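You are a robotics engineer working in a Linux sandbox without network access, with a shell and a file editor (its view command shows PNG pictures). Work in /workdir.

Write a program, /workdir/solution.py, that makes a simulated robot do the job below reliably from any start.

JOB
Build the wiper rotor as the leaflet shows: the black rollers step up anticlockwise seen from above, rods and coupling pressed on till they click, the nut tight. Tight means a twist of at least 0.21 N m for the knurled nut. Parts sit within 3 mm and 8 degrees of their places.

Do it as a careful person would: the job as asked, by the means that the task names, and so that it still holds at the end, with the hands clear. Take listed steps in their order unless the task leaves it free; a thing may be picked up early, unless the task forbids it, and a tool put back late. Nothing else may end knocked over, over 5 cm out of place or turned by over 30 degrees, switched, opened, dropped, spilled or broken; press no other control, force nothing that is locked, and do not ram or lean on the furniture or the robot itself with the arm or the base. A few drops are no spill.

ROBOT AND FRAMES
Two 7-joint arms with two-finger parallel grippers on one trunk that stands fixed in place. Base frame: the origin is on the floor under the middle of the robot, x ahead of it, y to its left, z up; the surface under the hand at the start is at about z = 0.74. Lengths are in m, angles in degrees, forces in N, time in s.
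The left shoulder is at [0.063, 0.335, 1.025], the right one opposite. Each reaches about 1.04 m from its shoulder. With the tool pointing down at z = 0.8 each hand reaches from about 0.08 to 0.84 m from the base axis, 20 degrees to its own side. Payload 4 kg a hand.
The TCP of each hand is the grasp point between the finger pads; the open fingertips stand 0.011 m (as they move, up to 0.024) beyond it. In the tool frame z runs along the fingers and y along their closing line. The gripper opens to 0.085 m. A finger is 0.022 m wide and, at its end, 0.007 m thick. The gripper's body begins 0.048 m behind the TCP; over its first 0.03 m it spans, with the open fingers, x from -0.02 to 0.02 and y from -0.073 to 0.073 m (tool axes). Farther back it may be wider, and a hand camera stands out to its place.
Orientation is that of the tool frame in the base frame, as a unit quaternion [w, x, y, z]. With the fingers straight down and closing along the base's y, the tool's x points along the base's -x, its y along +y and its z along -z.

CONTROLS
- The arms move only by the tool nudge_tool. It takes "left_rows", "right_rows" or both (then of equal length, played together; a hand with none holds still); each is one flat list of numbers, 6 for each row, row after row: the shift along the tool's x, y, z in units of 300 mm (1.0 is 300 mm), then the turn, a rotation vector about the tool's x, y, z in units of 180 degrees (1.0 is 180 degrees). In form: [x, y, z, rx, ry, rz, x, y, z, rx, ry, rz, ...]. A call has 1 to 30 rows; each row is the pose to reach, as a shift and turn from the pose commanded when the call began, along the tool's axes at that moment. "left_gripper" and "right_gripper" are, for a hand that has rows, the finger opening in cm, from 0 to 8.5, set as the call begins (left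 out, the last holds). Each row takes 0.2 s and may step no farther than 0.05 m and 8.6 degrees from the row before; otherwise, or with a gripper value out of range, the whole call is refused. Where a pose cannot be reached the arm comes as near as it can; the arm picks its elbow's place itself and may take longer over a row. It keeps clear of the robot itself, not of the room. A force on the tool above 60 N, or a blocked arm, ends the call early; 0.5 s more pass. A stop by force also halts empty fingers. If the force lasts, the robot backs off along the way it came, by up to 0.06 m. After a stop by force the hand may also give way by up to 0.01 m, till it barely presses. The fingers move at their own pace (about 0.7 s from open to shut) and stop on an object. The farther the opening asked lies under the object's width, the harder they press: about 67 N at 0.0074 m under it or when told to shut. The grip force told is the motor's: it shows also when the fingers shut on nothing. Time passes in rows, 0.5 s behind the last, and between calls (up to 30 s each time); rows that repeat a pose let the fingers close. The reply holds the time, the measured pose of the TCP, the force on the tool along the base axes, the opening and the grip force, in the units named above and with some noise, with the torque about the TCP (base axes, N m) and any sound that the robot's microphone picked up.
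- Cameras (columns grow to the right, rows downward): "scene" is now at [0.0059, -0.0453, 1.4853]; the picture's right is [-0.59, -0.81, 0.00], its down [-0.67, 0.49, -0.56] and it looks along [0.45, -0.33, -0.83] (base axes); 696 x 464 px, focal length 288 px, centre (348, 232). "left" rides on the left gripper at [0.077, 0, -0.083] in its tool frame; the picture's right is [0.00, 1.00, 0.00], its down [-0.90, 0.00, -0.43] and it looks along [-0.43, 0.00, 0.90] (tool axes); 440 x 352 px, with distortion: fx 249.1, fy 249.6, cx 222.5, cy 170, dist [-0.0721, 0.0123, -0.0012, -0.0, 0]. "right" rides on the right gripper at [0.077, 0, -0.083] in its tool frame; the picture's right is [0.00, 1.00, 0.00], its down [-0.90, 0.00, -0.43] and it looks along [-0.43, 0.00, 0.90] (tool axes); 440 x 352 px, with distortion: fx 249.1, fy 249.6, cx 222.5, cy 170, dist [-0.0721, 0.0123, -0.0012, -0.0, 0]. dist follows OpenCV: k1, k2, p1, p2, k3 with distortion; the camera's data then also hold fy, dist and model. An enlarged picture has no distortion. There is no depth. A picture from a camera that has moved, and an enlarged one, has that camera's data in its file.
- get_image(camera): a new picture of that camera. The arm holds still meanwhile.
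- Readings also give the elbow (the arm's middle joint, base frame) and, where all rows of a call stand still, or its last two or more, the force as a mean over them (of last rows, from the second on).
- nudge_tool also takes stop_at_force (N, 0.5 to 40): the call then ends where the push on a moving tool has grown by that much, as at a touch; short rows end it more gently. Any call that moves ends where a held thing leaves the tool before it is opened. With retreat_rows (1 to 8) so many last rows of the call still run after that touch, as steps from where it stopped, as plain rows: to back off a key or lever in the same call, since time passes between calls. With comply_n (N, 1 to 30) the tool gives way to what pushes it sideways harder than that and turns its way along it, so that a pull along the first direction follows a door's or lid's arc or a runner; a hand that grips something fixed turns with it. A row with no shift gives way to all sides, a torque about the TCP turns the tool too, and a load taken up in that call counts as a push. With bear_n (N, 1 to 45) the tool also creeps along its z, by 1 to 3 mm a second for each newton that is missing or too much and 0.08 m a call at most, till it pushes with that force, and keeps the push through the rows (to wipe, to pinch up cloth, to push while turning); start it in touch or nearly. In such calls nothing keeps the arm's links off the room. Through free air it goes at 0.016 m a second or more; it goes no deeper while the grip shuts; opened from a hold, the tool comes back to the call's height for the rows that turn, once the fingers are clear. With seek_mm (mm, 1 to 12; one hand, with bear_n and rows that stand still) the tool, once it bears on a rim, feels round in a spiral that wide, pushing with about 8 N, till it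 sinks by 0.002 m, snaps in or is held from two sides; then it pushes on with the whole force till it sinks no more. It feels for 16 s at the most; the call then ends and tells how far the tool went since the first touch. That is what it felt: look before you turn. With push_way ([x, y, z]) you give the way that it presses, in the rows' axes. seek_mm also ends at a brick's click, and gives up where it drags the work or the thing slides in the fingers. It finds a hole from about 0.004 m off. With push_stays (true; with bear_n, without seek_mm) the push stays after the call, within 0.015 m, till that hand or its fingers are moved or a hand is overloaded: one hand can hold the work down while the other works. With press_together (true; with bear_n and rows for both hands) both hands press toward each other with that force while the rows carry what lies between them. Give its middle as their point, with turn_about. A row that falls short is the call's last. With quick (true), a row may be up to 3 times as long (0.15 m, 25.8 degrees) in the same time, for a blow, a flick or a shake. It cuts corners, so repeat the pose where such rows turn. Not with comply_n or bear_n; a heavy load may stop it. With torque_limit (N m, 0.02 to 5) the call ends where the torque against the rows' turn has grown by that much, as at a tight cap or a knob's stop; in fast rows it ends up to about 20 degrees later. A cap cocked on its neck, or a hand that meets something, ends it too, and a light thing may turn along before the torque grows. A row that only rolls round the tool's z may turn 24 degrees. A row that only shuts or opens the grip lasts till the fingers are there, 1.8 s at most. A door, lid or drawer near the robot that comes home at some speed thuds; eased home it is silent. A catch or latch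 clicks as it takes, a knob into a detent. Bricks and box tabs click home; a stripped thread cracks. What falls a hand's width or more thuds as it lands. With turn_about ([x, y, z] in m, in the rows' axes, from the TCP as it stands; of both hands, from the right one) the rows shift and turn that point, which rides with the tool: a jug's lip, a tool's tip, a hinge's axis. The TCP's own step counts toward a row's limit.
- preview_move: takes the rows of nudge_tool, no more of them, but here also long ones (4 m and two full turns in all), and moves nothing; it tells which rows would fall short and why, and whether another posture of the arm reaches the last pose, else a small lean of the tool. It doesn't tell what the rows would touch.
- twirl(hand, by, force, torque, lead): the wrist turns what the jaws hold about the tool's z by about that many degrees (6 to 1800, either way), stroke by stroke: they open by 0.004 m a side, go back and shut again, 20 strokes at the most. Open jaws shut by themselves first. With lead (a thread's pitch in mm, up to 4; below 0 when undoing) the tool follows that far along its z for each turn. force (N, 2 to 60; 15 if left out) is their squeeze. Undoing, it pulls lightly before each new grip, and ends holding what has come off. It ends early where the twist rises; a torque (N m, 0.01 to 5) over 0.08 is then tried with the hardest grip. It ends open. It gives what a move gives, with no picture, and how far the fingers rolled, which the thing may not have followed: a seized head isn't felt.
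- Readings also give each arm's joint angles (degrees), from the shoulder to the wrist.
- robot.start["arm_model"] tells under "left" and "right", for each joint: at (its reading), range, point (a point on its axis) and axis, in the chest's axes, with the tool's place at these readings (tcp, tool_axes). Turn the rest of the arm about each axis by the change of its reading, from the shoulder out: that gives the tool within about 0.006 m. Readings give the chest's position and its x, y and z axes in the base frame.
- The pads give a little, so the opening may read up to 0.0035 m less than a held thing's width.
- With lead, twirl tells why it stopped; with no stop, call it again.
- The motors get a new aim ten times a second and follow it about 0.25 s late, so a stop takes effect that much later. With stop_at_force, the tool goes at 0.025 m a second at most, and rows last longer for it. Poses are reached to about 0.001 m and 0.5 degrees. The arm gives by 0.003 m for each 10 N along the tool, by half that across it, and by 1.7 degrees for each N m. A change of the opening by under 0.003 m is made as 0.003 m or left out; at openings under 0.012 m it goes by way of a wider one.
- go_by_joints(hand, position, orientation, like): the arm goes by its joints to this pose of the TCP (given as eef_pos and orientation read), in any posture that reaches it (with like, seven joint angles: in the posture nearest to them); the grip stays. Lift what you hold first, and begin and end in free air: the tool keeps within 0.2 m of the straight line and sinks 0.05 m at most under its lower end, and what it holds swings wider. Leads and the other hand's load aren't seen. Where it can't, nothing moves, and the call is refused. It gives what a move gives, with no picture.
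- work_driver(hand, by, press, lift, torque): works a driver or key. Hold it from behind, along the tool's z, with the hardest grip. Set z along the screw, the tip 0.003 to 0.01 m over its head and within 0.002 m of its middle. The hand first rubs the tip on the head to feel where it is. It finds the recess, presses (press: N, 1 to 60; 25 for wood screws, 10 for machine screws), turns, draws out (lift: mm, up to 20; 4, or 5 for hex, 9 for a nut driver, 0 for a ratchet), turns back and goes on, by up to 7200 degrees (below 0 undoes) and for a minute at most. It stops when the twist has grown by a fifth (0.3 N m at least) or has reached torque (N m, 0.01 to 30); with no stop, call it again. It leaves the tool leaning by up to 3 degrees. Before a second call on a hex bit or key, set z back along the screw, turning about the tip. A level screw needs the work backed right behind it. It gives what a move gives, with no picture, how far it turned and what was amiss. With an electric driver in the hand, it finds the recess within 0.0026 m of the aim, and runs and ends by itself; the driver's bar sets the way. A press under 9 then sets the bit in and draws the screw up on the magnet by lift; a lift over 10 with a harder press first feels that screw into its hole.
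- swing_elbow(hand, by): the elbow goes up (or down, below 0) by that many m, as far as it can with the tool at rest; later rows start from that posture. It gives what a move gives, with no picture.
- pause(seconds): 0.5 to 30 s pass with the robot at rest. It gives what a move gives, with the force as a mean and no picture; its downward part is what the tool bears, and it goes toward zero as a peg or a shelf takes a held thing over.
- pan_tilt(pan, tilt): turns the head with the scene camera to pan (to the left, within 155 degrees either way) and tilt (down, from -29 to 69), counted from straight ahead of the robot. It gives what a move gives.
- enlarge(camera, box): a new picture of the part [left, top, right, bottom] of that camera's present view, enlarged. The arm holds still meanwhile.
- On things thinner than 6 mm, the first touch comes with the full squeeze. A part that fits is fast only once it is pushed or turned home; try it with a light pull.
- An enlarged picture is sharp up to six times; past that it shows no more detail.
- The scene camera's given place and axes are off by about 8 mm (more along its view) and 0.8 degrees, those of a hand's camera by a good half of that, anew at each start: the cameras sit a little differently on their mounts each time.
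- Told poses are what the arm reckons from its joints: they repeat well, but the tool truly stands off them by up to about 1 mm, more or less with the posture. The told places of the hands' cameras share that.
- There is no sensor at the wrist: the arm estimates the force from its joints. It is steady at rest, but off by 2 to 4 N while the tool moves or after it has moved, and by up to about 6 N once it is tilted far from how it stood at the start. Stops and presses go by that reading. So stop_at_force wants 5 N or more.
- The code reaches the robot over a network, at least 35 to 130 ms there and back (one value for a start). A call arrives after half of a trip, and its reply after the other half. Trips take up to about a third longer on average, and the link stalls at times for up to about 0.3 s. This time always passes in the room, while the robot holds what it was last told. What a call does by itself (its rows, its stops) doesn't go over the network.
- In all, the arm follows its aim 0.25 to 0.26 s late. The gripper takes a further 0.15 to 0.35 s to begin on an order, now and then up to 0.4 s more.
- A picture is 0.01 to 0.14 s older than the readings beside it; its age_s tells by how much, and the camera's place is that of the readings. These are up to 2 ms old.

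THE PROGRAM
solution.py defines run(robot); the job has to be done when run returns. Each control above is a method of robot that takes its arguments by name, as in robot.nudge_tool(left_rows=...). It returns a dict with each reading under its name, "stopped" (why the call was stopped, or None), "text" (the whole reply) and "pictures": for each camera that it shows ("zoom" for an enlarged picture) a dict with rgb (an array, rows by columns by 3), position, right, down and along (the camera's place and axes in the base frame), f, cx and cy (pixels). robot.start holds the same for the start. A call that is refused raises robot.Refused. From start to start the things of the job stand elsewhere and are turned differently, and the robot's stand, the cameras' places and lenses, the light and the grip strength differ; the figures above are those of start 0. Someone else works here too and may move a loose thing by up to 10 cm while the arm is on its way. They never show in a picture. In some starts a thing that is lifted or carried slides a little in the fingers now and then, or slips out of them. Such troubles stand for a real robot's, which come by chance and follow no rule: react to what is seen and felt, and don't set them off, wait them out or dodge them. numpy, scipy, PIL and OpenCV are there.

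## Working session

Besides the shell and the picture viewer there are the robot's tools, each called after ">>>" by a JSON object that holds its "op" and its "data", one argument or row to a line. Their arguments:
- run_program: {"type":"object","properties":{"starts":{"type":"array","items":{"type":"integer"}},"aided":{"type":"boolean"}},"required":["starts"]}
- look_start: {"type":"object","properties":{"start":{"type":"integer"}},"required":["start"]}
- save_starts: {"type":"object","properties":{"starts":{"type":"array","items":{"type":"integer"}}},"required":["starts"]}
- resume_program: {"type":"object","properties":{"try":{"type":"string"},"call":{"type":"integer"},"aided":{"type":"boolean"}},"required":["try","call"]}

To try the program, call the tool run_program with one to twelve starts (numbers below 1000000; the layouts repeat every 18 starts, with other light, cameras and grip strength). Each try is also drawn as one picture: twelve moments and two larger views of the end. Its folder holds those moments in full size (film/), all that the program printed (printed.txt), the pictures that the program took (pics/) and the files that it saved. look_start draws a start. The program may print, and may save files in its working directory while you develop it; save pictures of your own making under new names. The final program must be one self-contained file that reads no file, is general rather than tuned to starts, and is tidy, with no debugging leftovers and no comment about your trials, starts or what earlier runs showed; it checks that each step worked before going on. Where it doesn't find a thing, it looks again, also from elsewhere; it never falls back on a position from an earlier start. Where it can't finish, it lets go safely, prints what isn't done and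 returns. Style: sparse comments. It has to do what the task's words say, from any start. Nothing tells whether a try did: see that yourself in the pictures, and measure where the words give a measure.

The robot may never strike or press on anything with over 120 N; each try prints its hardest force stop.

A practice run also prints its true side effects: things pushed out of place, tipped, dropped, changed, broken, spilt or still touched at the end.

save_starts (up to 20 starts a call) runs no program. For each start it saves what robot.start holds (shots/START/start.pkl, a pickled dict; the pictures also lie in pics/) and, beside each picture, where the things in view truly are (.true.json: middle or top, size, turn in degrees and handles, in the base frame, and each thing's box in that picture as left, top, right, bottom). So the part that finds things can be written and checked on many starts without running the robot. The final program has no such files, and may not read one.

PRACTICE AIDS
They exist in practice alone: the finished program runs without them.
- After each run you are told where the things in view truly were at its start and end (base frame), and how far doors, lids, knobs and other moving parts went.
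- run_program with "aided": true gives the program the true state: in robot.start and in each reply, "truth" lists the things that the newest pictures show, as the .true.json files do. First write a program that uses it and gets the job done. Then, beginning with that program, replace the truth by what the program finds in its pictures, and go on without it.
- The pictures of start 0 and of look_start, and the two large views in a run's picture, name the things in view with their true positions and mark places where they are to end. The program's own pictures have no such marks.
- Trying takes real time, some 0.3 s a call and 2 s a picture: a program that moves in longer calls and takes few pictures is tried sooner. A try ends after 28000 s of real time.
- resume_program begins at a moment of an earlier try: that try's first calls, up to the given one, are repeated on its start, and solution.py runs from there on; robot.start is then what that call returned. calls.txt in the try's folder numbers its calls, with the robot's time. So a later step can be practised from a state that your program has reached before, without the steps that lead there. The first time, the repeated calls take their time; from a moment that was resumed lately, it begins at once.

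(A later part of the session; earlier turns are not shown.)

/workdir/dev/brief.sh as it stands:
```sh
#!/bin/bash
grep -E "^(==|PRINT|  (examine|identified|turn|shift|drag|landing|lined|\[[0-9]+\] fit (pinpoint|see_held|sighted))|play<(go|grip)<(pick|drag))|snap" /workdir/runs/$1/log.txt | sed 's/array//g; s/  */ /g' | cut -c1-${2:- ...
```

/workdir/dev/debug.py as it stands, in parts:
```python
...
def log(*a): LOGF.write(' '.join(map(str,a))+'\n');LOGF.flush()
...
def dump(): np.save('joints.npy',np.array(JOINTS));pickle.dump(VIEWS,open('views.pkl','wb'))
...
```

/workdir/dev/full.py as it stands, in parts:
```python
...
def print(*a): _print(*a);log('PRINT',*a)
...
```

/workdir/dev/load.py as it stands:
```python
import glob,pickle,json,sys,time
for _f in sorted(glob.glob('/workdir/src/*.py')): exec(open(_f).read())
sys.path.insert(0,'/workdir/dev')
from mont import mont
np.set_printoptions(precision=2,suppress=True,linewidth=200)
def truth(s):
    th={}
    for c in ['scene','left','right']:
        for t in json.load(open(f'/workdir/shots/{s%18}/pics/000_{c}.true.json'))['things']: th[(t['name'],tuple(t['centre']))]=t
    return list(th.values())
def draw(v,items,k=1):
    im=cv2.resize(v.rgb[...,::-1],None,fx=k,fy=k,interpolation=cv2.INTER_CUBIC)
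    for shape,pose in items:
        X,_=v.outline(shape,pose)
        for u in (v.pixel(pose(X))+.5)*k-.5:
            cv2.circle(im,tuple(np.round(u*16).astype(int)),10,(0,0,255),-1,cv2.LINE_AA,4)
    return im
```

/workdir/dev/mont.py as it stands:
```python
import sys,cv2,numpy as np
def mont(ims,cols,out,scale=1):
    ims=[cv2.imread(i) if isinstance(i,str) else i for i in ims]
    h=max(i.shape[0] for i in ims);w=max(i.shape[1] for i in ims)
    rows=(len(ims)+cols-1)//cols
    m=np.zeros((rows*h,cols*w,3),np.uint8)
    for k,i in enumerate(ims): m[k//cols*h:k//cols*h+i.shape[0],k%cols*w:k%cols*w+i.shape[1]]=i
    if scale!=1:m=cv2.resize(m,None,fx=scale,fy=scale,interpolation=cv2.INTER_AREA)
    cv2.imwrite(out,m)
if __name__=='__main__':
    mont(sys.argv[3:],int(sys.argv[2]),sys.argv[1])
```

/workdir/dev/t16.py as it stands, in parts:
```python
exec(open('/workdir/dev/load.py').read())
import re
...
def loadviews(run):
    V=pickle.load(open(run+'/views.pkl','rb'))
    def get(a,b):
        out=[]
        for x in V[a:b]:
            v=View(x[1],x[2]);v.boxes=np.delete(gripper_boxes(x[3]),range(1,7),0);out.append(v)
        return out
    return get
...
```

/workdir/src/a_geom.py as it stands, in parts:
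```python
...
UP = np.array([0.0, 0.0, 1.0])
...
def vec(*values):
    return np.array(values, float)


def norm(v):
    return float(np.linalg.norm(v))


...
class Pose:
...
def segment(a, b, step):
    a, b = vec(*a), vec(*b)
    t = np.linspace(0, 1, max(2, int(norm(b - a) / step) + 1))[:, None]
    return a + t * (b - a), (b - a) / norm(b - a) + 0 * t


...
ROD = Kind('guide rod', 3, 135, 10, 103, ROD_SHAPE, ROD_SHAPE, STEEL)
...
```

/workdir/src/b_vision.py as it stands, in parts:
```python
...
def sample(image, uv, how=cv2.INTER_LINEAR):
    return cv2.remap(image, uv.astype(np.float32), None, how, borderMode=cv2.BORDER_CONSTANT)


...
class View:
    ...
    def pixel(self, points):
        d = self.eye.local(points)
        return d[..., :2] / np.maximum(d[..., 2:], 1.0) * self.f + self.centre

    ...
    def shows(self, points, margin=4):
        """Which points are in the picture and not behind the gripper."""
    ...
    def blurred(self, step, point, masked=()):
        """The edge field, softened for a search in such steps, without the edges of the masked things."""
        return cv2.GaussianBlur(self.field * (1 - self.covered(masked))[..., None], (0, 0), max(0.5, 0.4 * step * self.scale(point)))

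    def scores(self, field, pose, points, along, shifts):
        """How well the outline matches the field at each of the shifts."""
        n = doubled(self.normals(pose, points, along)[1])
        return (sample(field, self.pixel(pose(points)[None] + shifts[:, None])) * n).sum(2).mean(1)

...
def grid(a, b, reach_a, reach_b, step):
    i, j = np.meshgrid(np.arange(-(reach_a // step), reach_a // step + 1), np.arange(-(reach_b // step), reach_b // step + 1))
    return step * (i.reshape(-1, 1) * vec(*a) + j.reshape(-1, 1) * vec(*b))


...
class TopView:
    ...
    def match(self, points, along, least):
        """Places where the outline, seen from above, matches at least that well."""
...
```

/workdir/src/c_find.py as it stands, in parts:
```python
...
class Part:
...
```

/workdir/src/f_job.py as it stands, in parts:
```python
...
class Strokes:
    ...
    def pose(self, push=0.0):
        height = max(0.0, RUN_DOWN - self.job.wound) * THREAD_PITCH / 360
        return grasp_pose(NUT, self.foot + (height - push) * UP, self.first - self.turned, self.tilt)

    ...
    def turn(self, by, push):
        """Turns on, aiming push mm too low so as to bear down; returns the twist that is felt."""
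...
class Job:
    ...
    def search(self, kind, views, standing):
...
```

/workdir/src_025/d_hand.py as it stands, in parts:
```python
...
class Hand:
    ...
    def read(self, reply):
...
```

```bash
cd /workdir; dev/brief.sh 032_start12 140 | grep -v "fit sighted" | head -150
```

```text
== guide rod B
 identified 0.90 askew True
 examine guide rod 90 [ 603.1 -224.9 745. ] 1.00 views 21 24 -> (90, ([ 598.2, -219.8, 760.1]), -54, 87)
 examine knurled nut 90 [407.4 51.3 756. ] 1.00 views 24 27 -> None
 examine knurled nut 90 [302.3 51.2 756. ] 0.71 views 27 30 -> None
 examine knurled nut 90 [493.9 50.1 755.9] 0.64 views 30 33 -> None
 examine knurled nut 90 [356.5 51.6 756. ] 0.63 views 33 36 -> None
 examine knurled nut 90 [542.8 51.5 756. ] 0.62 views 36 39 -> None
 identified 0.88 askew False
 examine knurled nut 0 [ 630.6 -247. 758. ] 0.18 views 39 42 -> (0, ([ 622.8, -254.3, 747.8]), 172, 0)
 [9] fit pinpoint [ 676. -404.2 740.5] y -0.0 d [0.2 0.1 0.5] [ 0. -0. -0.] sup 0.98
play<go<pick t=448.2 [ 676. -403.3 903.5] F [-1.2 2.7 -0.8] w 24.1 g 0 
play<go<pick t=450.3 [ 676. -404.1 867.6] F [-1.7 1.6 0.4] w 24.1 g 0 
play<grip<pick t=451.9 [ 676. -404. 867.9] F [-1.2 2. 0.5] w 9.5 g 45 
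PRINT guide rod B the guide rod has left the fingers
 identified 0.91 askew True
 examine guide rod 90 [ 602.9 -224.9 745. ] 1.00 views 62 65 -> (90, ([ 598. , -219.6, 759.9]), -54, 87)
 examine knurled nut 90 [269.2 51.8 756. ] 0.79 views 65 68 -> None
 examine knurled nut 90 [455.3 50.9 756. ] 0.72 views 68 71 -> None
 examine knurled nut 90 [588. 51.1 755.9] 0.72 views 71 74 -> None
 examine knurled nut 90 [413.8 51.3 756. ] 0.71 views 74 77 -> None
 examine knurled nut 90 [543.6 50.5 755.9] 0.71 views 77 80 -> None
 examine knurled nut 90 [494.4 50.7 756. ] 0.66 views 80 83 -> None
 identified 0.97 askew False
 examine knurled nut 0 [ 630.2 -244.6 758. ] 0.18 views 83 86 -> (0, ([ 623.1, -254. , 748.4]), -178, 0)
 [17] fit pinpoint [ 676.2 -404.8 740.9] y -0.0 d [0.1 0.1 0.4] [ 0. -0. -0.] sup 0.98
play<go<pick t=769.6 [ 675.8 -405. 904.5] F [-0.3 0.6 -1.2] w 24.1 g 0 
play<go<pick t=771.7 [ 676.4 -404.3 868.1] F [-1.6 -0.2 0. ] w 24.1 g 0 
play<grip<pick t=773.4 [ 676.4 -404.6 867.9] F [-1.7 0. 0. ] w 9.5 g 45 
PRINT guide rod B the guide rod has left the fingers
 identified 0.91 askew True
 examine guide rod 90 [ 602.9 -225. 744.9] 0.90 views 106 109 -> (90, ([ 597.8, -219.5, 760. ]), -54, 87)
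 examine knurled nut 90 [538. 50.5 756. ] 0.78 views 109 112 -> None
 examine knurled nut 90 [504.1 50.9 755.9] 0.71 views 112 115 -> None
 examine knurled nut 90 [482.7 50.2 755.9] 0.70 views 115 118 -> None
 examine knurled nut 90 [269.2 51.4 756. ] 0.63 views 118 121 -> None
 examine knurled nut 90 [607.5 50.9 756. ] 0.63 views 121 124 -> None
 examine knurled nut 90 [306.7 51.2 755.9] 0.63 views 124 127 -> None
 identified 0.95 askew False
 examine knurled nut 0 [ 631. -245.4 758. ] 0.19 views 127 130 -> (0, ([ 623.3, -254.2, 748.2]), -146, 0)
 [25] fit pinpoint [ 676.9 -404.6 741.1] y -0.0 d [0. 0.2 0.2] [ 0. -0. -0.] sup 0.97
play<go<pick t=1086.0 [ 677.1 -405. 904.8] F [-1.6 1.2 -1.6] w 24.1 g 0 
play<go<pick t=1088.0 [ 677.3 -404.2 867.3] F [-1.7 -1. -2.3] w 24.1 g 0 
play<grip<pick t=1089.7 [ 677. -404.3 868.5] F [-1.8 0. -3.2] w 9.5 g 45 
 [27] fit see_held [ 531. -101.4 843.2] y -87.0 d [0.3 0.6 0.5] [ 0. -0.1 0. ] sup 0.90 1.00 1.00
 lined [275. 0.] foot [ 0.1 -0.3 19.6] grip [ -0.4 0.4 126.9]
play<go<insert t=1108.5 [ 530.5 -101.1 872.6] F [-3.7 1.2 -2.5] w 9.5 g 44 3 (right hand): the force on the tool changed by as much as heard
== guide rod C
 identified 0.84 askew True
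 examine guide rod 90 [ 597.8 -219.5 760. ] 1.00 views 134 137 -> (90, ([ 598.7, -220.5, 760.2]), -54, 87)
 turn inf None
 shift guide rod (([ 598.7, -220.5, 778.9]), ([ 0., 0., -100.]), ([-80.7, -59.1, 0. ]), 9.0)
play<go<pick t=1146.9 [ 598.1 -220.4 779.2] F [-2.4 1.6 -2. ] w 19.6 g 0 
play<grip<pick t=1148.3 [ 598.1 -220.4 779.4] F [-2.5 1.7 -1.8] w 9.5 g 45 
 landing 90 (([ 516.2, -442.2, 765.7]), ([ -4.4, -7.5, -99.6]))
 identified 0.76 askew True
 examine guide rod 90 [ 515.1 -443.5 745. ] 1.00 views 137 140 -> (90, ([ 515. , -447. , 742.3]), 60, 86)
 turn 5.2 (([ 540.6, -403.4, 763.8]), ([-38.7, -66.1, -64.3]))
 shift guide rod (([ 515., -447., 761.]), ([ 0., 0., -100.]), ([ 86.3, -50.5, 0. ]), 9.0)
play<go<pick t=1205.8 [ 514.9 -447. 764.5] F [-2.2 0.4 4.3] w 18.8 g 0 
play<grip<pick t=1206.8 [ 514.9 -447.1 764.5] F [-2.3 0.5 4.5] w 18.8 g 1 
 identified 0.75 askew False
 examine guide rod 90 [ 513.5 -445.4 744.9] 1.00 views 161 164 -> (90, ([ 515.4, -446. , 744.5]), 60, 90)
PRINT guide rod C the fingers did not get hold of the guide rod
 identified 0.77 askew True
 examine guide rod 90 [ 515.4 -446. 744.5] 1.00 views 164 167 -> (90, ([ 514.6, -447.1, 741.3]), 60, 86)
 turn 5.2 (([ 540.1, -403.4, 762.8]), ([-38.7, -66.1, -64.3]))
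 shift guide rod (([ 528.7, -423. , 762. ]), ([ 0., 0., -100.]), ([ 86.3, -50.5, 0. ]), 9.0)
play<go<pick t=1344.9 [ 528.5 -423.2 764.5] F [-2.6 0.1 3.6] w 18.8 g 0 
play<grip<pick t=1346.3 [ 528.6 -423. 764.7] F [-2.7 -0.1 2.9] w 9.5 g 44 
 landing 90 (([ 530.5, -417.4, 766.8]), ([ -4.4, -7.5, -99.6]))
 identified 0.70 askew False
 examine guide rod 90 [ 515.3 -442.4 745. ] 1.00 views 167 170 -> (90, ([ 516.9, -441.9, 745.2]), 60, 90)
 turn 5.2 (([ 542.3, -398.1, 764.4]), ([-38.5, -66.2, -64.3]))
play<go<pick t=1403.2 [ 541.8 -398.1 765.2] F [-1.2 2.7 0.5] w 23.5 g 0 
play<grip<pick t=1404.6 [ 542.1 -398. 765.7] F [-1.6 1.9 0.2] w 9.5 g 45 
 [48] fit see_held [ 426. -113.7 853.3] y 58.2 d [0.9 1. 0.4] [ 0.1 -1.8 0. ] sup 0.83 0.83 0.53
 [49] fit see_held [ 426.7 -112. 851.8] y 58.2 d [-0.2 0.3 -0. ] [ 0.3 -1.5 0. ] sup 0.91 1.00 0.67
 [50] fit see_held [ 426.7 -112. 851.8] y 58.2 d [-0.4 0.3 -0.2] [ 0.3 -2.2 0. ] sup 0.91 0.96 0.67
 [51] fit see_held [ 426.7 -111.9 851.8] y 58.2 d [0.1 0.3 0.1] [ 0.3 -0.6 0. ] sup 0.90 0.96 0.67
 lined [60. 0.] foot [-0.6 0.2 19.6] grip [ 59.1 1.2 106.2]
PRINT guide rod C the guide rod did not go home
 [54] fit see_held [ 426.9 -116.3 851.7] y 58.4 d [-0. -0.3 0.4] [ 0.1 -0.1 -0. ] sup 0.29 0.00 0.00
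 [55] fit see_held [439.9 -94.4 880.3] y 58.5 d [-0.4 0. -0.1] [ 0.1 1. -0. ] sup 0.50 0.00 0.33
 [56] fit see_held [438.7 -96.3 881.6] y 58.5 d [-0.1 0. 0.3] [ 0.1 -0.3 0. ] sup 0.57 0.00 0.33
 [57] fit see_held [443.8 -88. 881.4] y 58.6 d [-0.4 0.2 0.2] [-0. -1.1 -0. ] sup 0.77 0.00 0.87
 lined [95. 0.] foot [-0.9 0.4 19.7] grip [ 14.7 1.3 101.8]
PRINT guide rod C the guide rod did not go home
 [60] fit see_held [ 409.2 -185.7 870.3] y 93.3 d [-0.4 -0.3 -0. ] [-0.3 -0.4 -0. ] sup 0.51 0.00 0.00
 [61] fit see_held [ 410.9 -223.5 878.3] y 93.2 d [-0.6 -0. -0. ] [-0.1 -1.1 -0. ] sup 0.68 0.00 0.00
 [62] fit see_held [ 410.7 -219.5 878.4] y 93.2 d [-0.4 -0. -0. ] [-0. -0.6 -0. ] sup 0.64 0.00 0.00
 [63] fit see_held [ 409.5 -196.5 864.1] y 93.3 d [-0.3 -0. 0.4] [-0.1 0.2 0. ] sup 0.45 0.29 0.40
 lined [65. 0.] foot [ 1. -1.4 19.3] grip [49.2 1.2 83.3]
PRINT guide rod C the guide rod did not go home
PRINT guide rod C the rotor is not where it was
 [68] fit see_held [ 431.3 -101.6 875.3] y 62.2 d [ 0. -0.2 0. ] [ 0. 0.1 -0. ] sup 0.35 0.00 0.00
 [69] fit see_held [441.4 -82.2 903.5] y 62.2 d [0. 0.1 0.3] [ 0.1 -0.4 0. ] sup 0.55 0.00 0.73
 [70] fit see_held [439.9 -85.1 904.9] y 62.2 d [0. 0. 0.3] [ 0.1 -0.2 0. ] sup 0.52 0.00 0.67
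 [71] fit see_held [442.7 -79.5 902.2] y 62.2 d [-0.3 0.2 0. ] [ 0.1 -0.6 0. ] sup 0.59 0.00 0.87
 lined [80. 0.] foot [-0.1 0.3 19.9] grip [14.3 1.3 75.6]
PRINT guide rod C the guide rod did not go home
PRINT Stopped: guide rod C. Not done: guide rod C, thrust ring on rod A, thrust ring on rod B, thrust ring on rod C, black roller in layer 1
```

```bash
cd /workdir; n=$(grep -n "\[48\] fit" runs/032_start12/log.txt | cut -d: -f1); sed -n "$((n-12)),$((n+34))p" runs/032_start12/log.txt | sed 's/  */ /g' | cut -c1-170; python dev/mont.py /tmp/m.png 4 runs/032_start12/o0{38,39,40,44,45,46,48,51,52,54,55,57}.jpg
```

```text
jump<travel<pick t=1400.3 [ 542.5 -398.3 813.5] F [-1.3 0.4 -1.1] w 23.5 g 0 [ 14 63 3 67 32 88 -144]
play<go<travel t=1401.6 [ 542.2 -398.2 789.7] F [-2. 2.1 -0.7] w 23.5 g 0 
play<go<pick t=1403.2 [ 541.8 -398.1 765.2] F [-1.2 2.7 0.5] w 23.5 g 0 
play<grip<pick t=1404.6 [ 542.1 -398. 765.7] F [-1.6 1.9 0.2] w 9.5 g 45 
play<go<lift t=1405.9 [ 542.2 -398. 809.9] F [-2.6 -0.1 -1.5] w 9.5 g 45 
play<go<travel t=1408.3 [ 543.3 -397.6 971.7] F [-0.6 0.8 -2.2] w 9.5 g 44 
jump<travel<carry t=1411.4 [ 525.3 -265.3 1019.6] F [-1.2 0.4 -2.2] w 9.5 g 45 [ 2 20 -1 88 -7 68 -122]
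jump<travel<carry t=1414.2 [ 516.3 -195.4 1044.6] F [-1.4 0. -4.2] w 9.5 g 45 [ -6 11 0 109 -48 51 -88]
play<go<travel t=1415.6 [ 517.1 -195.5 971.4] F [ 0.1 0.2 -2.5] w 9.5 g 45 
 [47] fit measure_rotor [ 550.8 -140.7 740.5] y -1.7 d [-0. 0. 0.5] [0. 0. 0.] sup 0.93
play<go<travel t=1417.1 [ 517.5 -196.2 1045.7] F [ 0.4 -1.1 -2.9] w 9.5 g 45 
jump<travel<inspect t=1419.1 [ 415. -132.5 970.8] F [-0.5 -0.4 -2.2] w 9.5 g 45 [ 4 6 -2 133 -68 33 -72]
 [48] fit see_held [ 426. -113.7 853.3] y 58.2 d [0.9 1. 0.4] [ 0.1 -1.8 0. ] sup 0.83 0.83 0.53
 [49] fit see_held [ 426.7 -112. 851.8] y 58.2 d [-0.2 0.3 -0. ] [ 0.3 -1.5 0. ] sup 0.91 1.00 0.67
 [50] fit see_held [ 426.7 -112. 851.8] y 58.2 d [-0.4 0.3 -0.2] [ 0.3 -2.2 0. ] sup 0.91 0.96 0.67
 [51] fit see_held [ 426.7 -111.9 851.8] y 58.2 d [0.1 0.3 0.1] [ 0.3 -0.6 0. ] sup 0.90 0.96 0.67
jump<travel<carry t=1422.1 [ 519.8 -193.7 1049.3] F [-0.9 1.3 -3.9] w 9.5 g 44 [ -3 11 1 106 -42 52 -94]
play<go<travel t=1423.3 [ 519.5 -192.7 971.2] F [-0.6 -0.9 -3.1] w 9.5 g 44 
 [52] fit measure_rotor [ 550.8 -140.5 740.5] y -1.7 d [-0. 0.1 0. ] [ 0. -0. 0.] sup 0.91
play<line_up<_l t=1425.4 [ 518.8 -192.8 884.9] F [-0.6 -1.7 -3.8] w 9.5 g 45 
 lined [60. 0.] foot [-0.6 0.2 19.6] grip [ 59.1 1.2 106.2]
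 gap 19.6
play<go<insert t=1427.0 [ 519.7 -191.9 863.8] F [-1.1 -1.1 1.9] w 9.5 g 45 
 gap -1.6
 gap -1.6
 gap -1.6
play<bear<press t=1428.4 [ 521.3 -190.9 863.4] F [-0.8 -0.7 12.8] w 10.1 g 45 
play<bear<press t=1430.0 [ 522.4 -190.6 863.3] F [-0.6 0.3 17.8] w 10.1 g 45 
play<bear<press t=1431.5 [ 522.4 -191. 859.6] F [-1.1 0.6 23.3] w 10.1 g 45 
play<bear<press t=1432.9 [ 522.1 -190.4 852.4] F [ 0.1 0.2 22.7] w 10.1 g 44 
play<bear<press t=1434.3 [ 521.7 -190.2 836.2] F [-2. 1.8 21.5] w 10.1 g 45 
play<bear<press t=1435.7 [ 521.2 -190. 815.4] F [-1.6 1.4 22.3] w 9.5 g 44 
play<bear<unload t=1437.6 [ 519.5 -191.6 815.8] F [2.4 1. 1.2] w 9.5 g 45 
 gap -49.4
play<go<lift t=1439.4 [ 519.1 -192.7 910.8] F [-1.9 -1.5 -3.2] w 9.5 g 45 
PRINT guide rod C the guide rod did not go home
play<go<travel t=1441.5 [ 518.5 -192.8 1049.2] F [-0.7 -0.7 -3.7] w 9.5 g 45 
jump<travel<carry t=1442.5 [ 519.2 -192.7 1049. ] F [-0.2 -1.2 -3.8] w 9.5 g 45 [ -2 11 2 106 -43 52 -94]
play<go<travel t=1443.9 [ 519.4 -193. 972. ] F [-1.7 0.3 -2.4] w 9.5 g 44 
 [53] fit measure_rotor [ 551.1 -140.4 740.3] y -1.7 d [ 0.3 0.1 -0.1] [ 0. -0. -0.] sup 0.92
play<go<travel t=1445.4 [ 520.7 -193.3 1049.2] F [-0.1 -0.3 -3.8] w 9.5 g 45 
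jump<travel<inspect t=1447.3 [ 418.3 -129.4 971.3] F [-0.6 -1.6 -3.6] w 9.5 g 45 [ 5 6 -5 130 -57 31 -84]
 [54] fit see_held [ 426.9 -116.3 851.7] y 58.4 d [-0. -0.3 0.4] [ 0.1 -0.1 -0. ] sup 0.29 0.00 0.00
 [55] fit see_held [439.9 -94.4 880.3] y 58.5 d [-0.4 0. -0.1] [ 0.1 1. -0. ] sup 0.50 0.00 0.33
 [56] fit see_held [438.7 -96.3 881.6] y 58.5 d [-0.1 0. 0.3] [ 0.1 -0.3 0. ] sup 0.57 0.00 0.33
 [57] fit see_held [443.8 -88. 881.4] y 58.6 d [-0.4 0.2 0.2] [-0. -1.1 -0. ] sup 0.77 0.00 0.87
jump<travel<carry t=1451.5 [ 529.9 -192.7 1044.5] F [-0.7 0. -2.7] w 9.5 g 45 [ 7 24 2 79 -18 77 -89]
```

View /tmp/m.png

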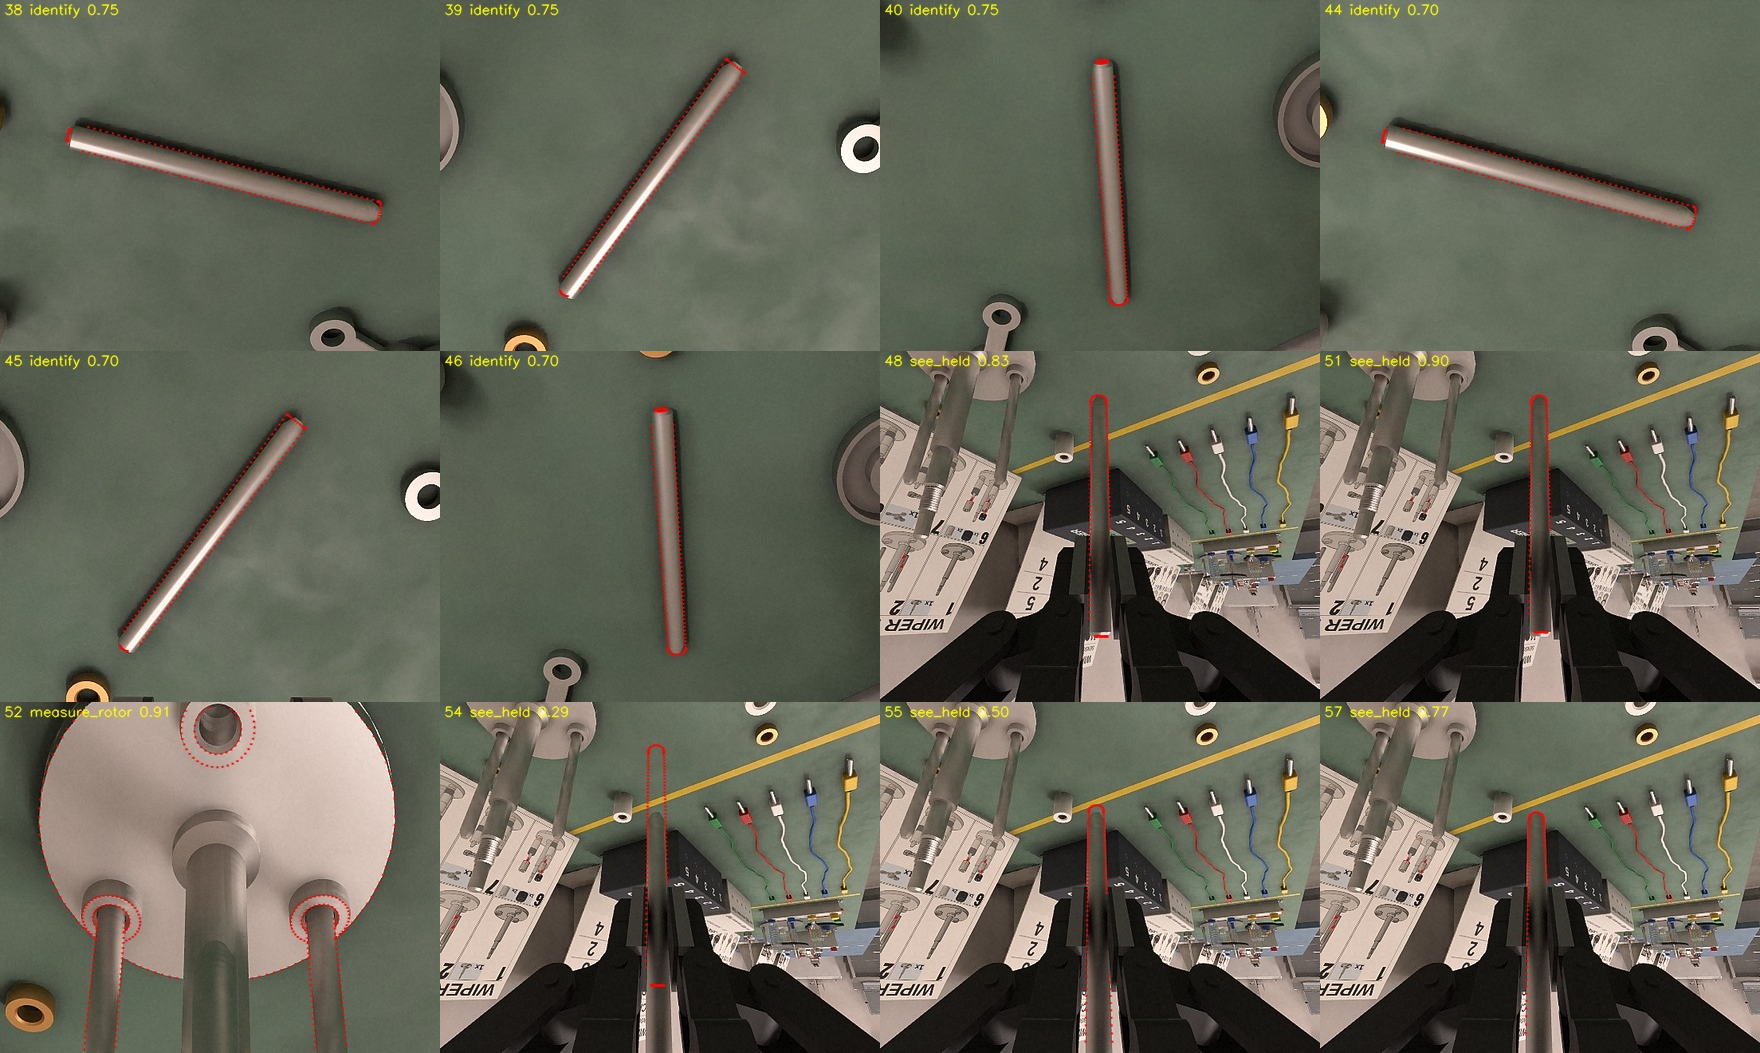

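```bash
cd /workdir
cat > dev/t20.py <<'E'
"""collects lying-rod examinations -> /tmp/rods.pkl"""
exec(open('/workdir/dev/t16.py').read().split("if __name__")[0])
out=[]
for run in sorted(glob.glob('/workdir/runs/0[23]*')):
    if not os.path.exists(run+'/views.pkl'): continue
    L=open(run+'/log.txt').read().split('\n');get=None;last=None
    for l in L:
        m=re.match(r'  examine guide rod .* views (\d+) (\d+) -> \(90, array\(\[(.*?)\]\), (-?\d+), (\d+)',l)
        if not m: continue
        mid=vec(*m[3].split(','))
        if last is not None and norm(mid-last)<3 and '032' not in run: continue
        last=mid;get=get or loadviews(run);out.append((run[14:],int(m[1]),get(int(m[1]),int(m[2])),mid,int(m[4]),int(m[5])))
pickle.dump(out,open('/tmp/rods.pkl','wb'));print(len(out),[(o[0],o[1]) for o in out])
E
sed -i '1a import os' dev/t20.py; python dev/t20.py
```

```text
65 [('020_start13', 30), ('020_start13', 64), ('020_start13', 67), ('020_start13', 70), ('020_start13', 94), ('020_start13', 121), ('020_start13', 140), ('020_start13', 143), ('020_start13', 146), ('020_start13', 173), ('020_start13', 200), ('020_start13', 201), ('020_start13', 220), ('020_start13', 223), ('020_start13', 226), ('020_start13', 247), ('020_start13', 250), ('020_start13', 253), ('020_start13', 274), ('020_start13', 277), ('020_start13', 304), ('020_start5', 38), ('020_start5', 43), ('020_start5', 65), ('020_start5', 66), ('020_start5', 67), ('020_start5', 90), ('020_start5', 91), ('020_start5', 115), ('020_start5', 116), ('020_start5', 117), ('020_start5', 136), ('020_start5', 137), ('020_start5', 138), ('020_start5', 160), ('020_start5', 182), ('020_start5', 205), ('020_start5', 206), ('020_start5', 207), ('020_start5', 229), ('020_start5', 231), ('020_start5', 253), ('020_start5', 254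), ('020_start5', 255), ('020_start5', 278), ('020_start5', 279), ('021_start25', 39), ('026_start14', 33), ('026_start14', 70), ('026_start14', 76), ('026_start2', 37), ('026_start2', 47), ('026_start6', 65), ('026_start9', 37), ('026_start9', 47), ('026_start9', 71), ('026_start9', 77), ('032_start12', 21), ('032_start12', 62), ('032_start12', 106), ('032_start12', 134), ('032_start12', 137), ('032_start12', 161), ('032_start12', 164), ('032_start12', 167)]
```

```bash
cd /workdir; cat > dev/t21.py <<'E'
exec(open('/workdir/dev/load.py').read())
D=[d for d in pickle.load(open('/tmp/rods.pkl','rb')) if not d[0].startswith('020') and d[0]!='026_start6']
def taper(view,end,axis):
    side=np.cross(axis,view.eye.p-end);side/=norm(side)
    field,shifts=view.blurred(0.5,end),grid(axis,side,4,1.5,0.25);out=[]
    for r in (2.5,5):
        curves=[segment(k*a*side+s*axis,k*5*side+(s+5)*axis,0.7) for k in(-1,1) for a,s in((r+.2*(r<5),0.5),(5,7))]+[segment(-r*.8*side,r*.8*side,r*.3)]
        P,A=map(np.vstack,zip(*curves));out.append(view.scores(field,Pose(end),P,A,shifts).max())
    return out
ims=[]
for run,a,views,mid,yaw,lean in D:
    R=turn(UP*yaw)@turn([0,lean,0]);rod=Part(ROD,Pose(mid-R[:,2]*67.5,R));ax=R[:,2];T=[]
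    for v in views:
        if v.shows(rod.pose([[0,0,0],[0,0,135]])).all(): T.append(taper(v,rod.pose(135*UP),-ax)+taper(v,rod.pose.p,ax))
    T=np.array(T);print(run,a,'cone diff',(T[:,0]-T[:,2]).round(2),'both',(T[:,0]-T[:,1]-T[:,2]+T[:,3]).round(2),'sum %.2f'%(T[:,0]-T[:,1]-T[:,2]+T[:,3]).mean())
    row=[]
    for v in views[:3]:
        side=np.cross(ax,v.eye.p-mid);side/=norm(side);s,t=np.meshgrid(np.r_[np.arange(-6,16,.25),np.arange(119,141,.25)],np.arange(-9,9,.25))
        row.append(sample(v.rgb,v.pixel(rod.pose.p+s[...,None]*ax+t[...,None]*side))[...,::-1])
    im=np.ascontiguousarray(np.hstack(row+[0*row[0]]*(3-len(row))));cv2.putText(im,f'{run[9:]}:{a}',(2,10),0,.4,(0,255,255));ims.append(im)
mont(ims,3,'/tmp/m.png',1)
E
python dev/t21.py
```

```text
021_start25 39 cone diff [-0.02 -0.26 -0.03] both [ 0.21 -0.02  0.12] sum 0.10
026_start14 33 cone diff [-0.13 -0.25  0.01] both [0.06 0.02 0.26] sum 0.11
026_start14 70 cone diff [-0.1  -0.26 -0.09] both [ 0.07 -0.04  0.26] sum 0.10
026_start14 76 cone diff [ 0.02 -0.22  0.26] both [0.07 0.04 0.1 ] sum 0.07
026_start2 37 cone diff [0.38 0.14 0.07] both [ 0.15 -0.01  0.17] sum 0.10
026_start2 47 cone diff [-0.06 -0.17 -0.02] both [0.08 0.02 0.12] sum 0.07
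026_start9 37 cone diff [-0.08 -0.24  0.16] both [0.21 0.15 0.35] sum 0.24
026_start9 47 cone diff [-0.12 -0.18  0.17] both [0.14 0.16 0.31] sum 0.20
026_start9 71 cone diff [-0.06 -0.32  0.13] both [0.15 0.09 0.22] sum 0.15
026_start9 77 cone diff [-0.08 -0.18  0.13] both [ 0.07 -0.02  0.09] sum 0.04
032_start12 21 cone diff [-0.06  0.15  0.16] both [-0.16 -0.16 -0.17] sum -0.16
032_start12 62 cone diff [-0.12  0.13  0.17] both [-0.2  -0.14 -0.11] sum -0.15
032_start12 106 cone diff [-0.11  0.13  0.22] both [-0.21 -0.19 -0.13] sum -0.18
032_start12 134 cone diff [-0.13  0.15  0.21] both [-0.21 -0.18 -0.13] sum -0.17
032_start12 137 cone diff [ 0.12 -0.07  0.22] both [-0.07 -0.03  0.13] sum 0.01
032_start12 161 cone diff [-0.09 -0.17  0.05] both [-0.16 -0.11 -0.06] sum -0.11
032_start12 164 cone diff [ 0.14 -0.07  0.24] both [-0.1   0.02  0.13] sum 0.01
032_start12 167 cone diff [-0.08 -0.12  0.04] both [-0.16 -0.1  -0.11] sum -0.12
```

View /tmp/m.png

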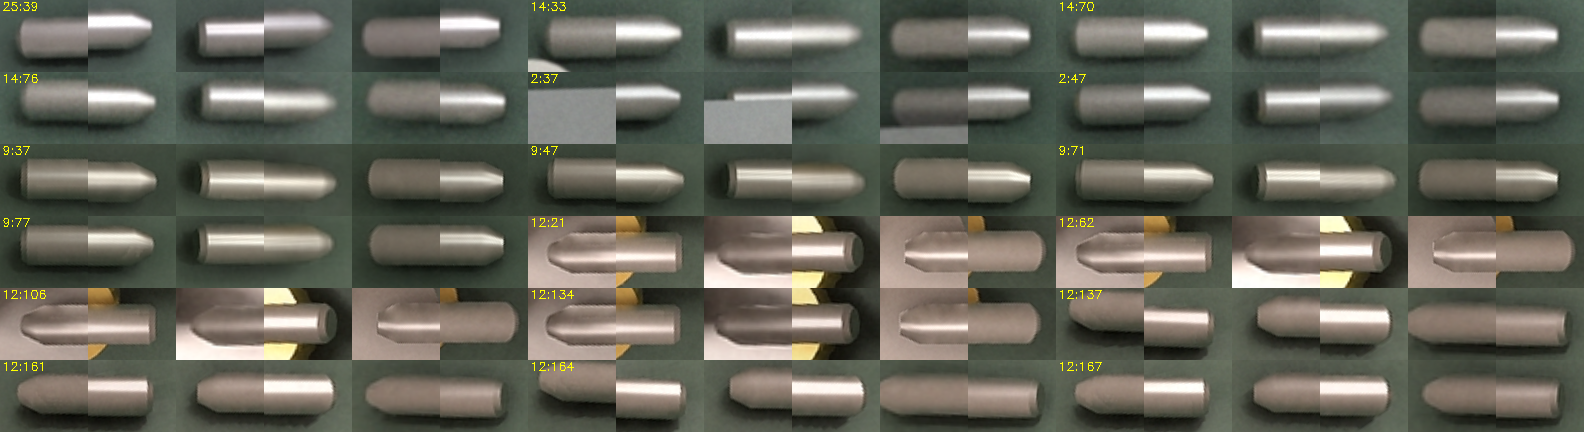

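```bash
cd /workdir; cat > dev/t21.py <<'E'
exec(open('/workdir/dev/load.py').read())
D=[d for d in pickle.load(open('/tmp/rods.pkl','rb')) if not d[0].startswith('020') and d[0]!='026_start6']
def taper(view,end,axis):
    side=np.cross(axis,view.eye.p-end);side/=norm(side)
    s,t=np.meshgrid(np.arange(-7,22,.25),np.arange(-10,10,.25))
    c=sample(view.log,view.pixel(end+s[...,None]*axis+t[...,None]*side));red=c[...,0]-c[...,1]
    low,high=np.median(red[abs(t)>8.5]),np.median(red[(abs(t)<2)&(s>8)])
    w=(red>(low+high)/2).sum(0);w=w/max(np.median(w[-30:]),1)
    return ((w>.2)&(w<.85)).sum()/4,high-low,np.median((red>(low+high)/2).sum(0)[-30:])/4
for run,a,views,mid,yaw,lean in D:
    R=turn(UP*yaw)@turn([0,lean,0]);rod=Part(ROD,Pose(mid-R[:,2]*67.5,R));ax=R[:,2];T=[]
    for v in views:
        if v.shows(rod.pose([[0,0,0],[0,0,135]])).all(): T.append(taper(v,rod.pose(135*UP),-ax)+taper(v,rod.pose.p,ax))
    T=np.array(T);print(run,a,'tip',T[:,0],'foot',T[:,3],'contrast',T[:,1].round(2),T[:,4].round(2),'w',T[:,2],T[:,5])
E
python dev/t21.py
```

```text
021_start25 39 tip [4.25 3.75 3.  ] foot [1.5  1.25 1.75] contrast [0.16 0.13 0.17] [0.19 0.16 0.2 ] w [9.25 9.   9.25] [9.75 9.25 9.75]
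026_start14 33 tip [4.25 3.5  3.75] foot [5.5 1.5 2. ] contrast [0.14 0.13 0.16] [0.17 0.13 0.19] w [ 8.75  8.62 10.  ] [ 9.5   9.25 10.25]
026_start14 70 tip [3.25 3.25 4.25] foot [1.25 1.75 2.  ] contrast [0.15 0.13 0.16] [0.17 0.14 0.17] w [8.5  8.38 9.75] [9.25 9.12 9.75]
026_start14 76 tip [3.75 3.75 4.  ] foot [2.   1.25 2.5 ] contrast [0.15 0.13 0.17] [0.16 0.15 0.2 ] w [8.75 8.75 9.75] [9.   9.25 9.5 ]
026_start2 37 tip [5.   4.25 4.  ] foot [0.   6.75 4.75] contrast [0.16 0.13 0.18] [0.13 0.11 0.17] w [ 9.5   9.25 10.  ] [15.25 15.5  15.  ]
026_start2 47 tip [4.25 4.5  4.  ] foot [2.   1.   2.25] contrast [0.13 0.1  0.16] [0.17 0.14 0.18] w [8.5  9.25 9.25] [8.75 9.   9.25]
026_start9 37 tip [3.75 4.   3.75] foot [1.75 1.25 1.5 ] contrast [0.13 0.13 0.15] [0.17 0.14 0.2 ] w [8.25 9.   9.25] [8.75 9.5  9.25]
026_start9 47 tip [4.   3.5  3.75] foot [2.   1.25 1.5 ] contrast [0.15 0.15 0.17] [0.17 0.14 0.19] w [8.5 9.  9.5] [8.75 9.25 9.  ]
026_start9 71 tip [3.25 4.   3.5 ] foot [2.   1.5  1.75] contrast [0.15 0.14 0.16] [0.17 0.13 0.19] w [8.5  8.75 9.75] [8.75 9.5  9.25]
026_start9 77 tip [3.75 4.25 3.75] foot [1.75 1.   1.75] contrast [0.14 0.15 0.18] [0.15 0.15 0.18] w [8.5  9.25 9.25] [8.75 9.25 9.25]
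032_start12 21 tip [13.    1.75 18.25] foot [2.5  0.   2.75] contrast [0.12 0.03 0.18] [-0.01  0.02 -0.04] w [19.5  11.   18.38] [13.25  9.88  7.88]
032_start12 62 tip [13.25  0.5  18.5 ] foot [3.75 0.   2.5 ] contrast [0.13 0.03 0.18] [-0.01  0.02 -0.02] w [20.   10.   18.38] [13.   10.25  8.62]
032_start12 106 tip [13.5   0.75 18.5 ] foot [5.25 1.5  2.75] contrast [0.12 0.03 0.18] [-0.01  0.01 -0.03] w [20.   10.25 18.  ] [12.75 11.25  8.  ]
032_start12 134 tip [13.25  4.5  16.25] foot [5.5  0.25 2.25] contrast [0.13 0.02 0.18] [-0.    0.01 -0.02] w [20.   15.5  17.12] [12.75 11.5  16.5 ]
032_start12 137 tip [2.5  2.25 1.25] foot [3.5 3.5 3.5] contrast [0.16 0.16 0.18] [0.09 0.15 0.19] w [8.75 8.38 9.25] [10.62  9.    8.75]
032_start12 161 tip [1.75 1.5  1.5 ] foot [3.25 3.25 3.75] contrast [0.16 0.16 0.18] [0.17 0.16 0.18] w [8.5  7.75 9.5 ] [8.25 8.75 8.75]
032_start12 164 tip [11.25  2.    1.5 ] foot [4.75 3.5  3.5 ] contrast [0.16 0.16 0.18] [0.08 0.15 0.19] w [8.75 9.5  9.25] [11.75  9.25  9.5 ]
032_start12 167 tip [11.75  2.    1.  ] foot [3.25 4.   3.75] contrast [0.16 0.16 0.18] [0.17 0.16 0.18] w [8.   9.   9.25] [8.25 8.75 9.  ]
```

```bash
cd /workdir; python - <<'E'
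import glob,re,collections
c=collections.Counter()
for f in sorted(glob.glob('runs/0[123]*/log.txt')):
    step='';n=0
    for l in open(f):
        if l.startswith('== '): step=l;n=0
        if 'guide rod' in step:
            if l.startswith('  lined'): n=0
            if l.startswith('play<bear<press'): n+=1
            if 'snap' in l: c[(n,round(float(re.search(r'F \[(.*?)\]',l)[1].split()[2])/3)*3)]+=1
print(sorted(c.items()))
E
```

```text
[((0, -6), 1), ((0, -3), 33), ((0, 0), 40), ((0, 3), 2), ((0, 6), 2), ((1, 9), 1), ((1, 12), 66), ((1, 15), 8), ((2, 18), 8), ((2, 21), 8)]
```

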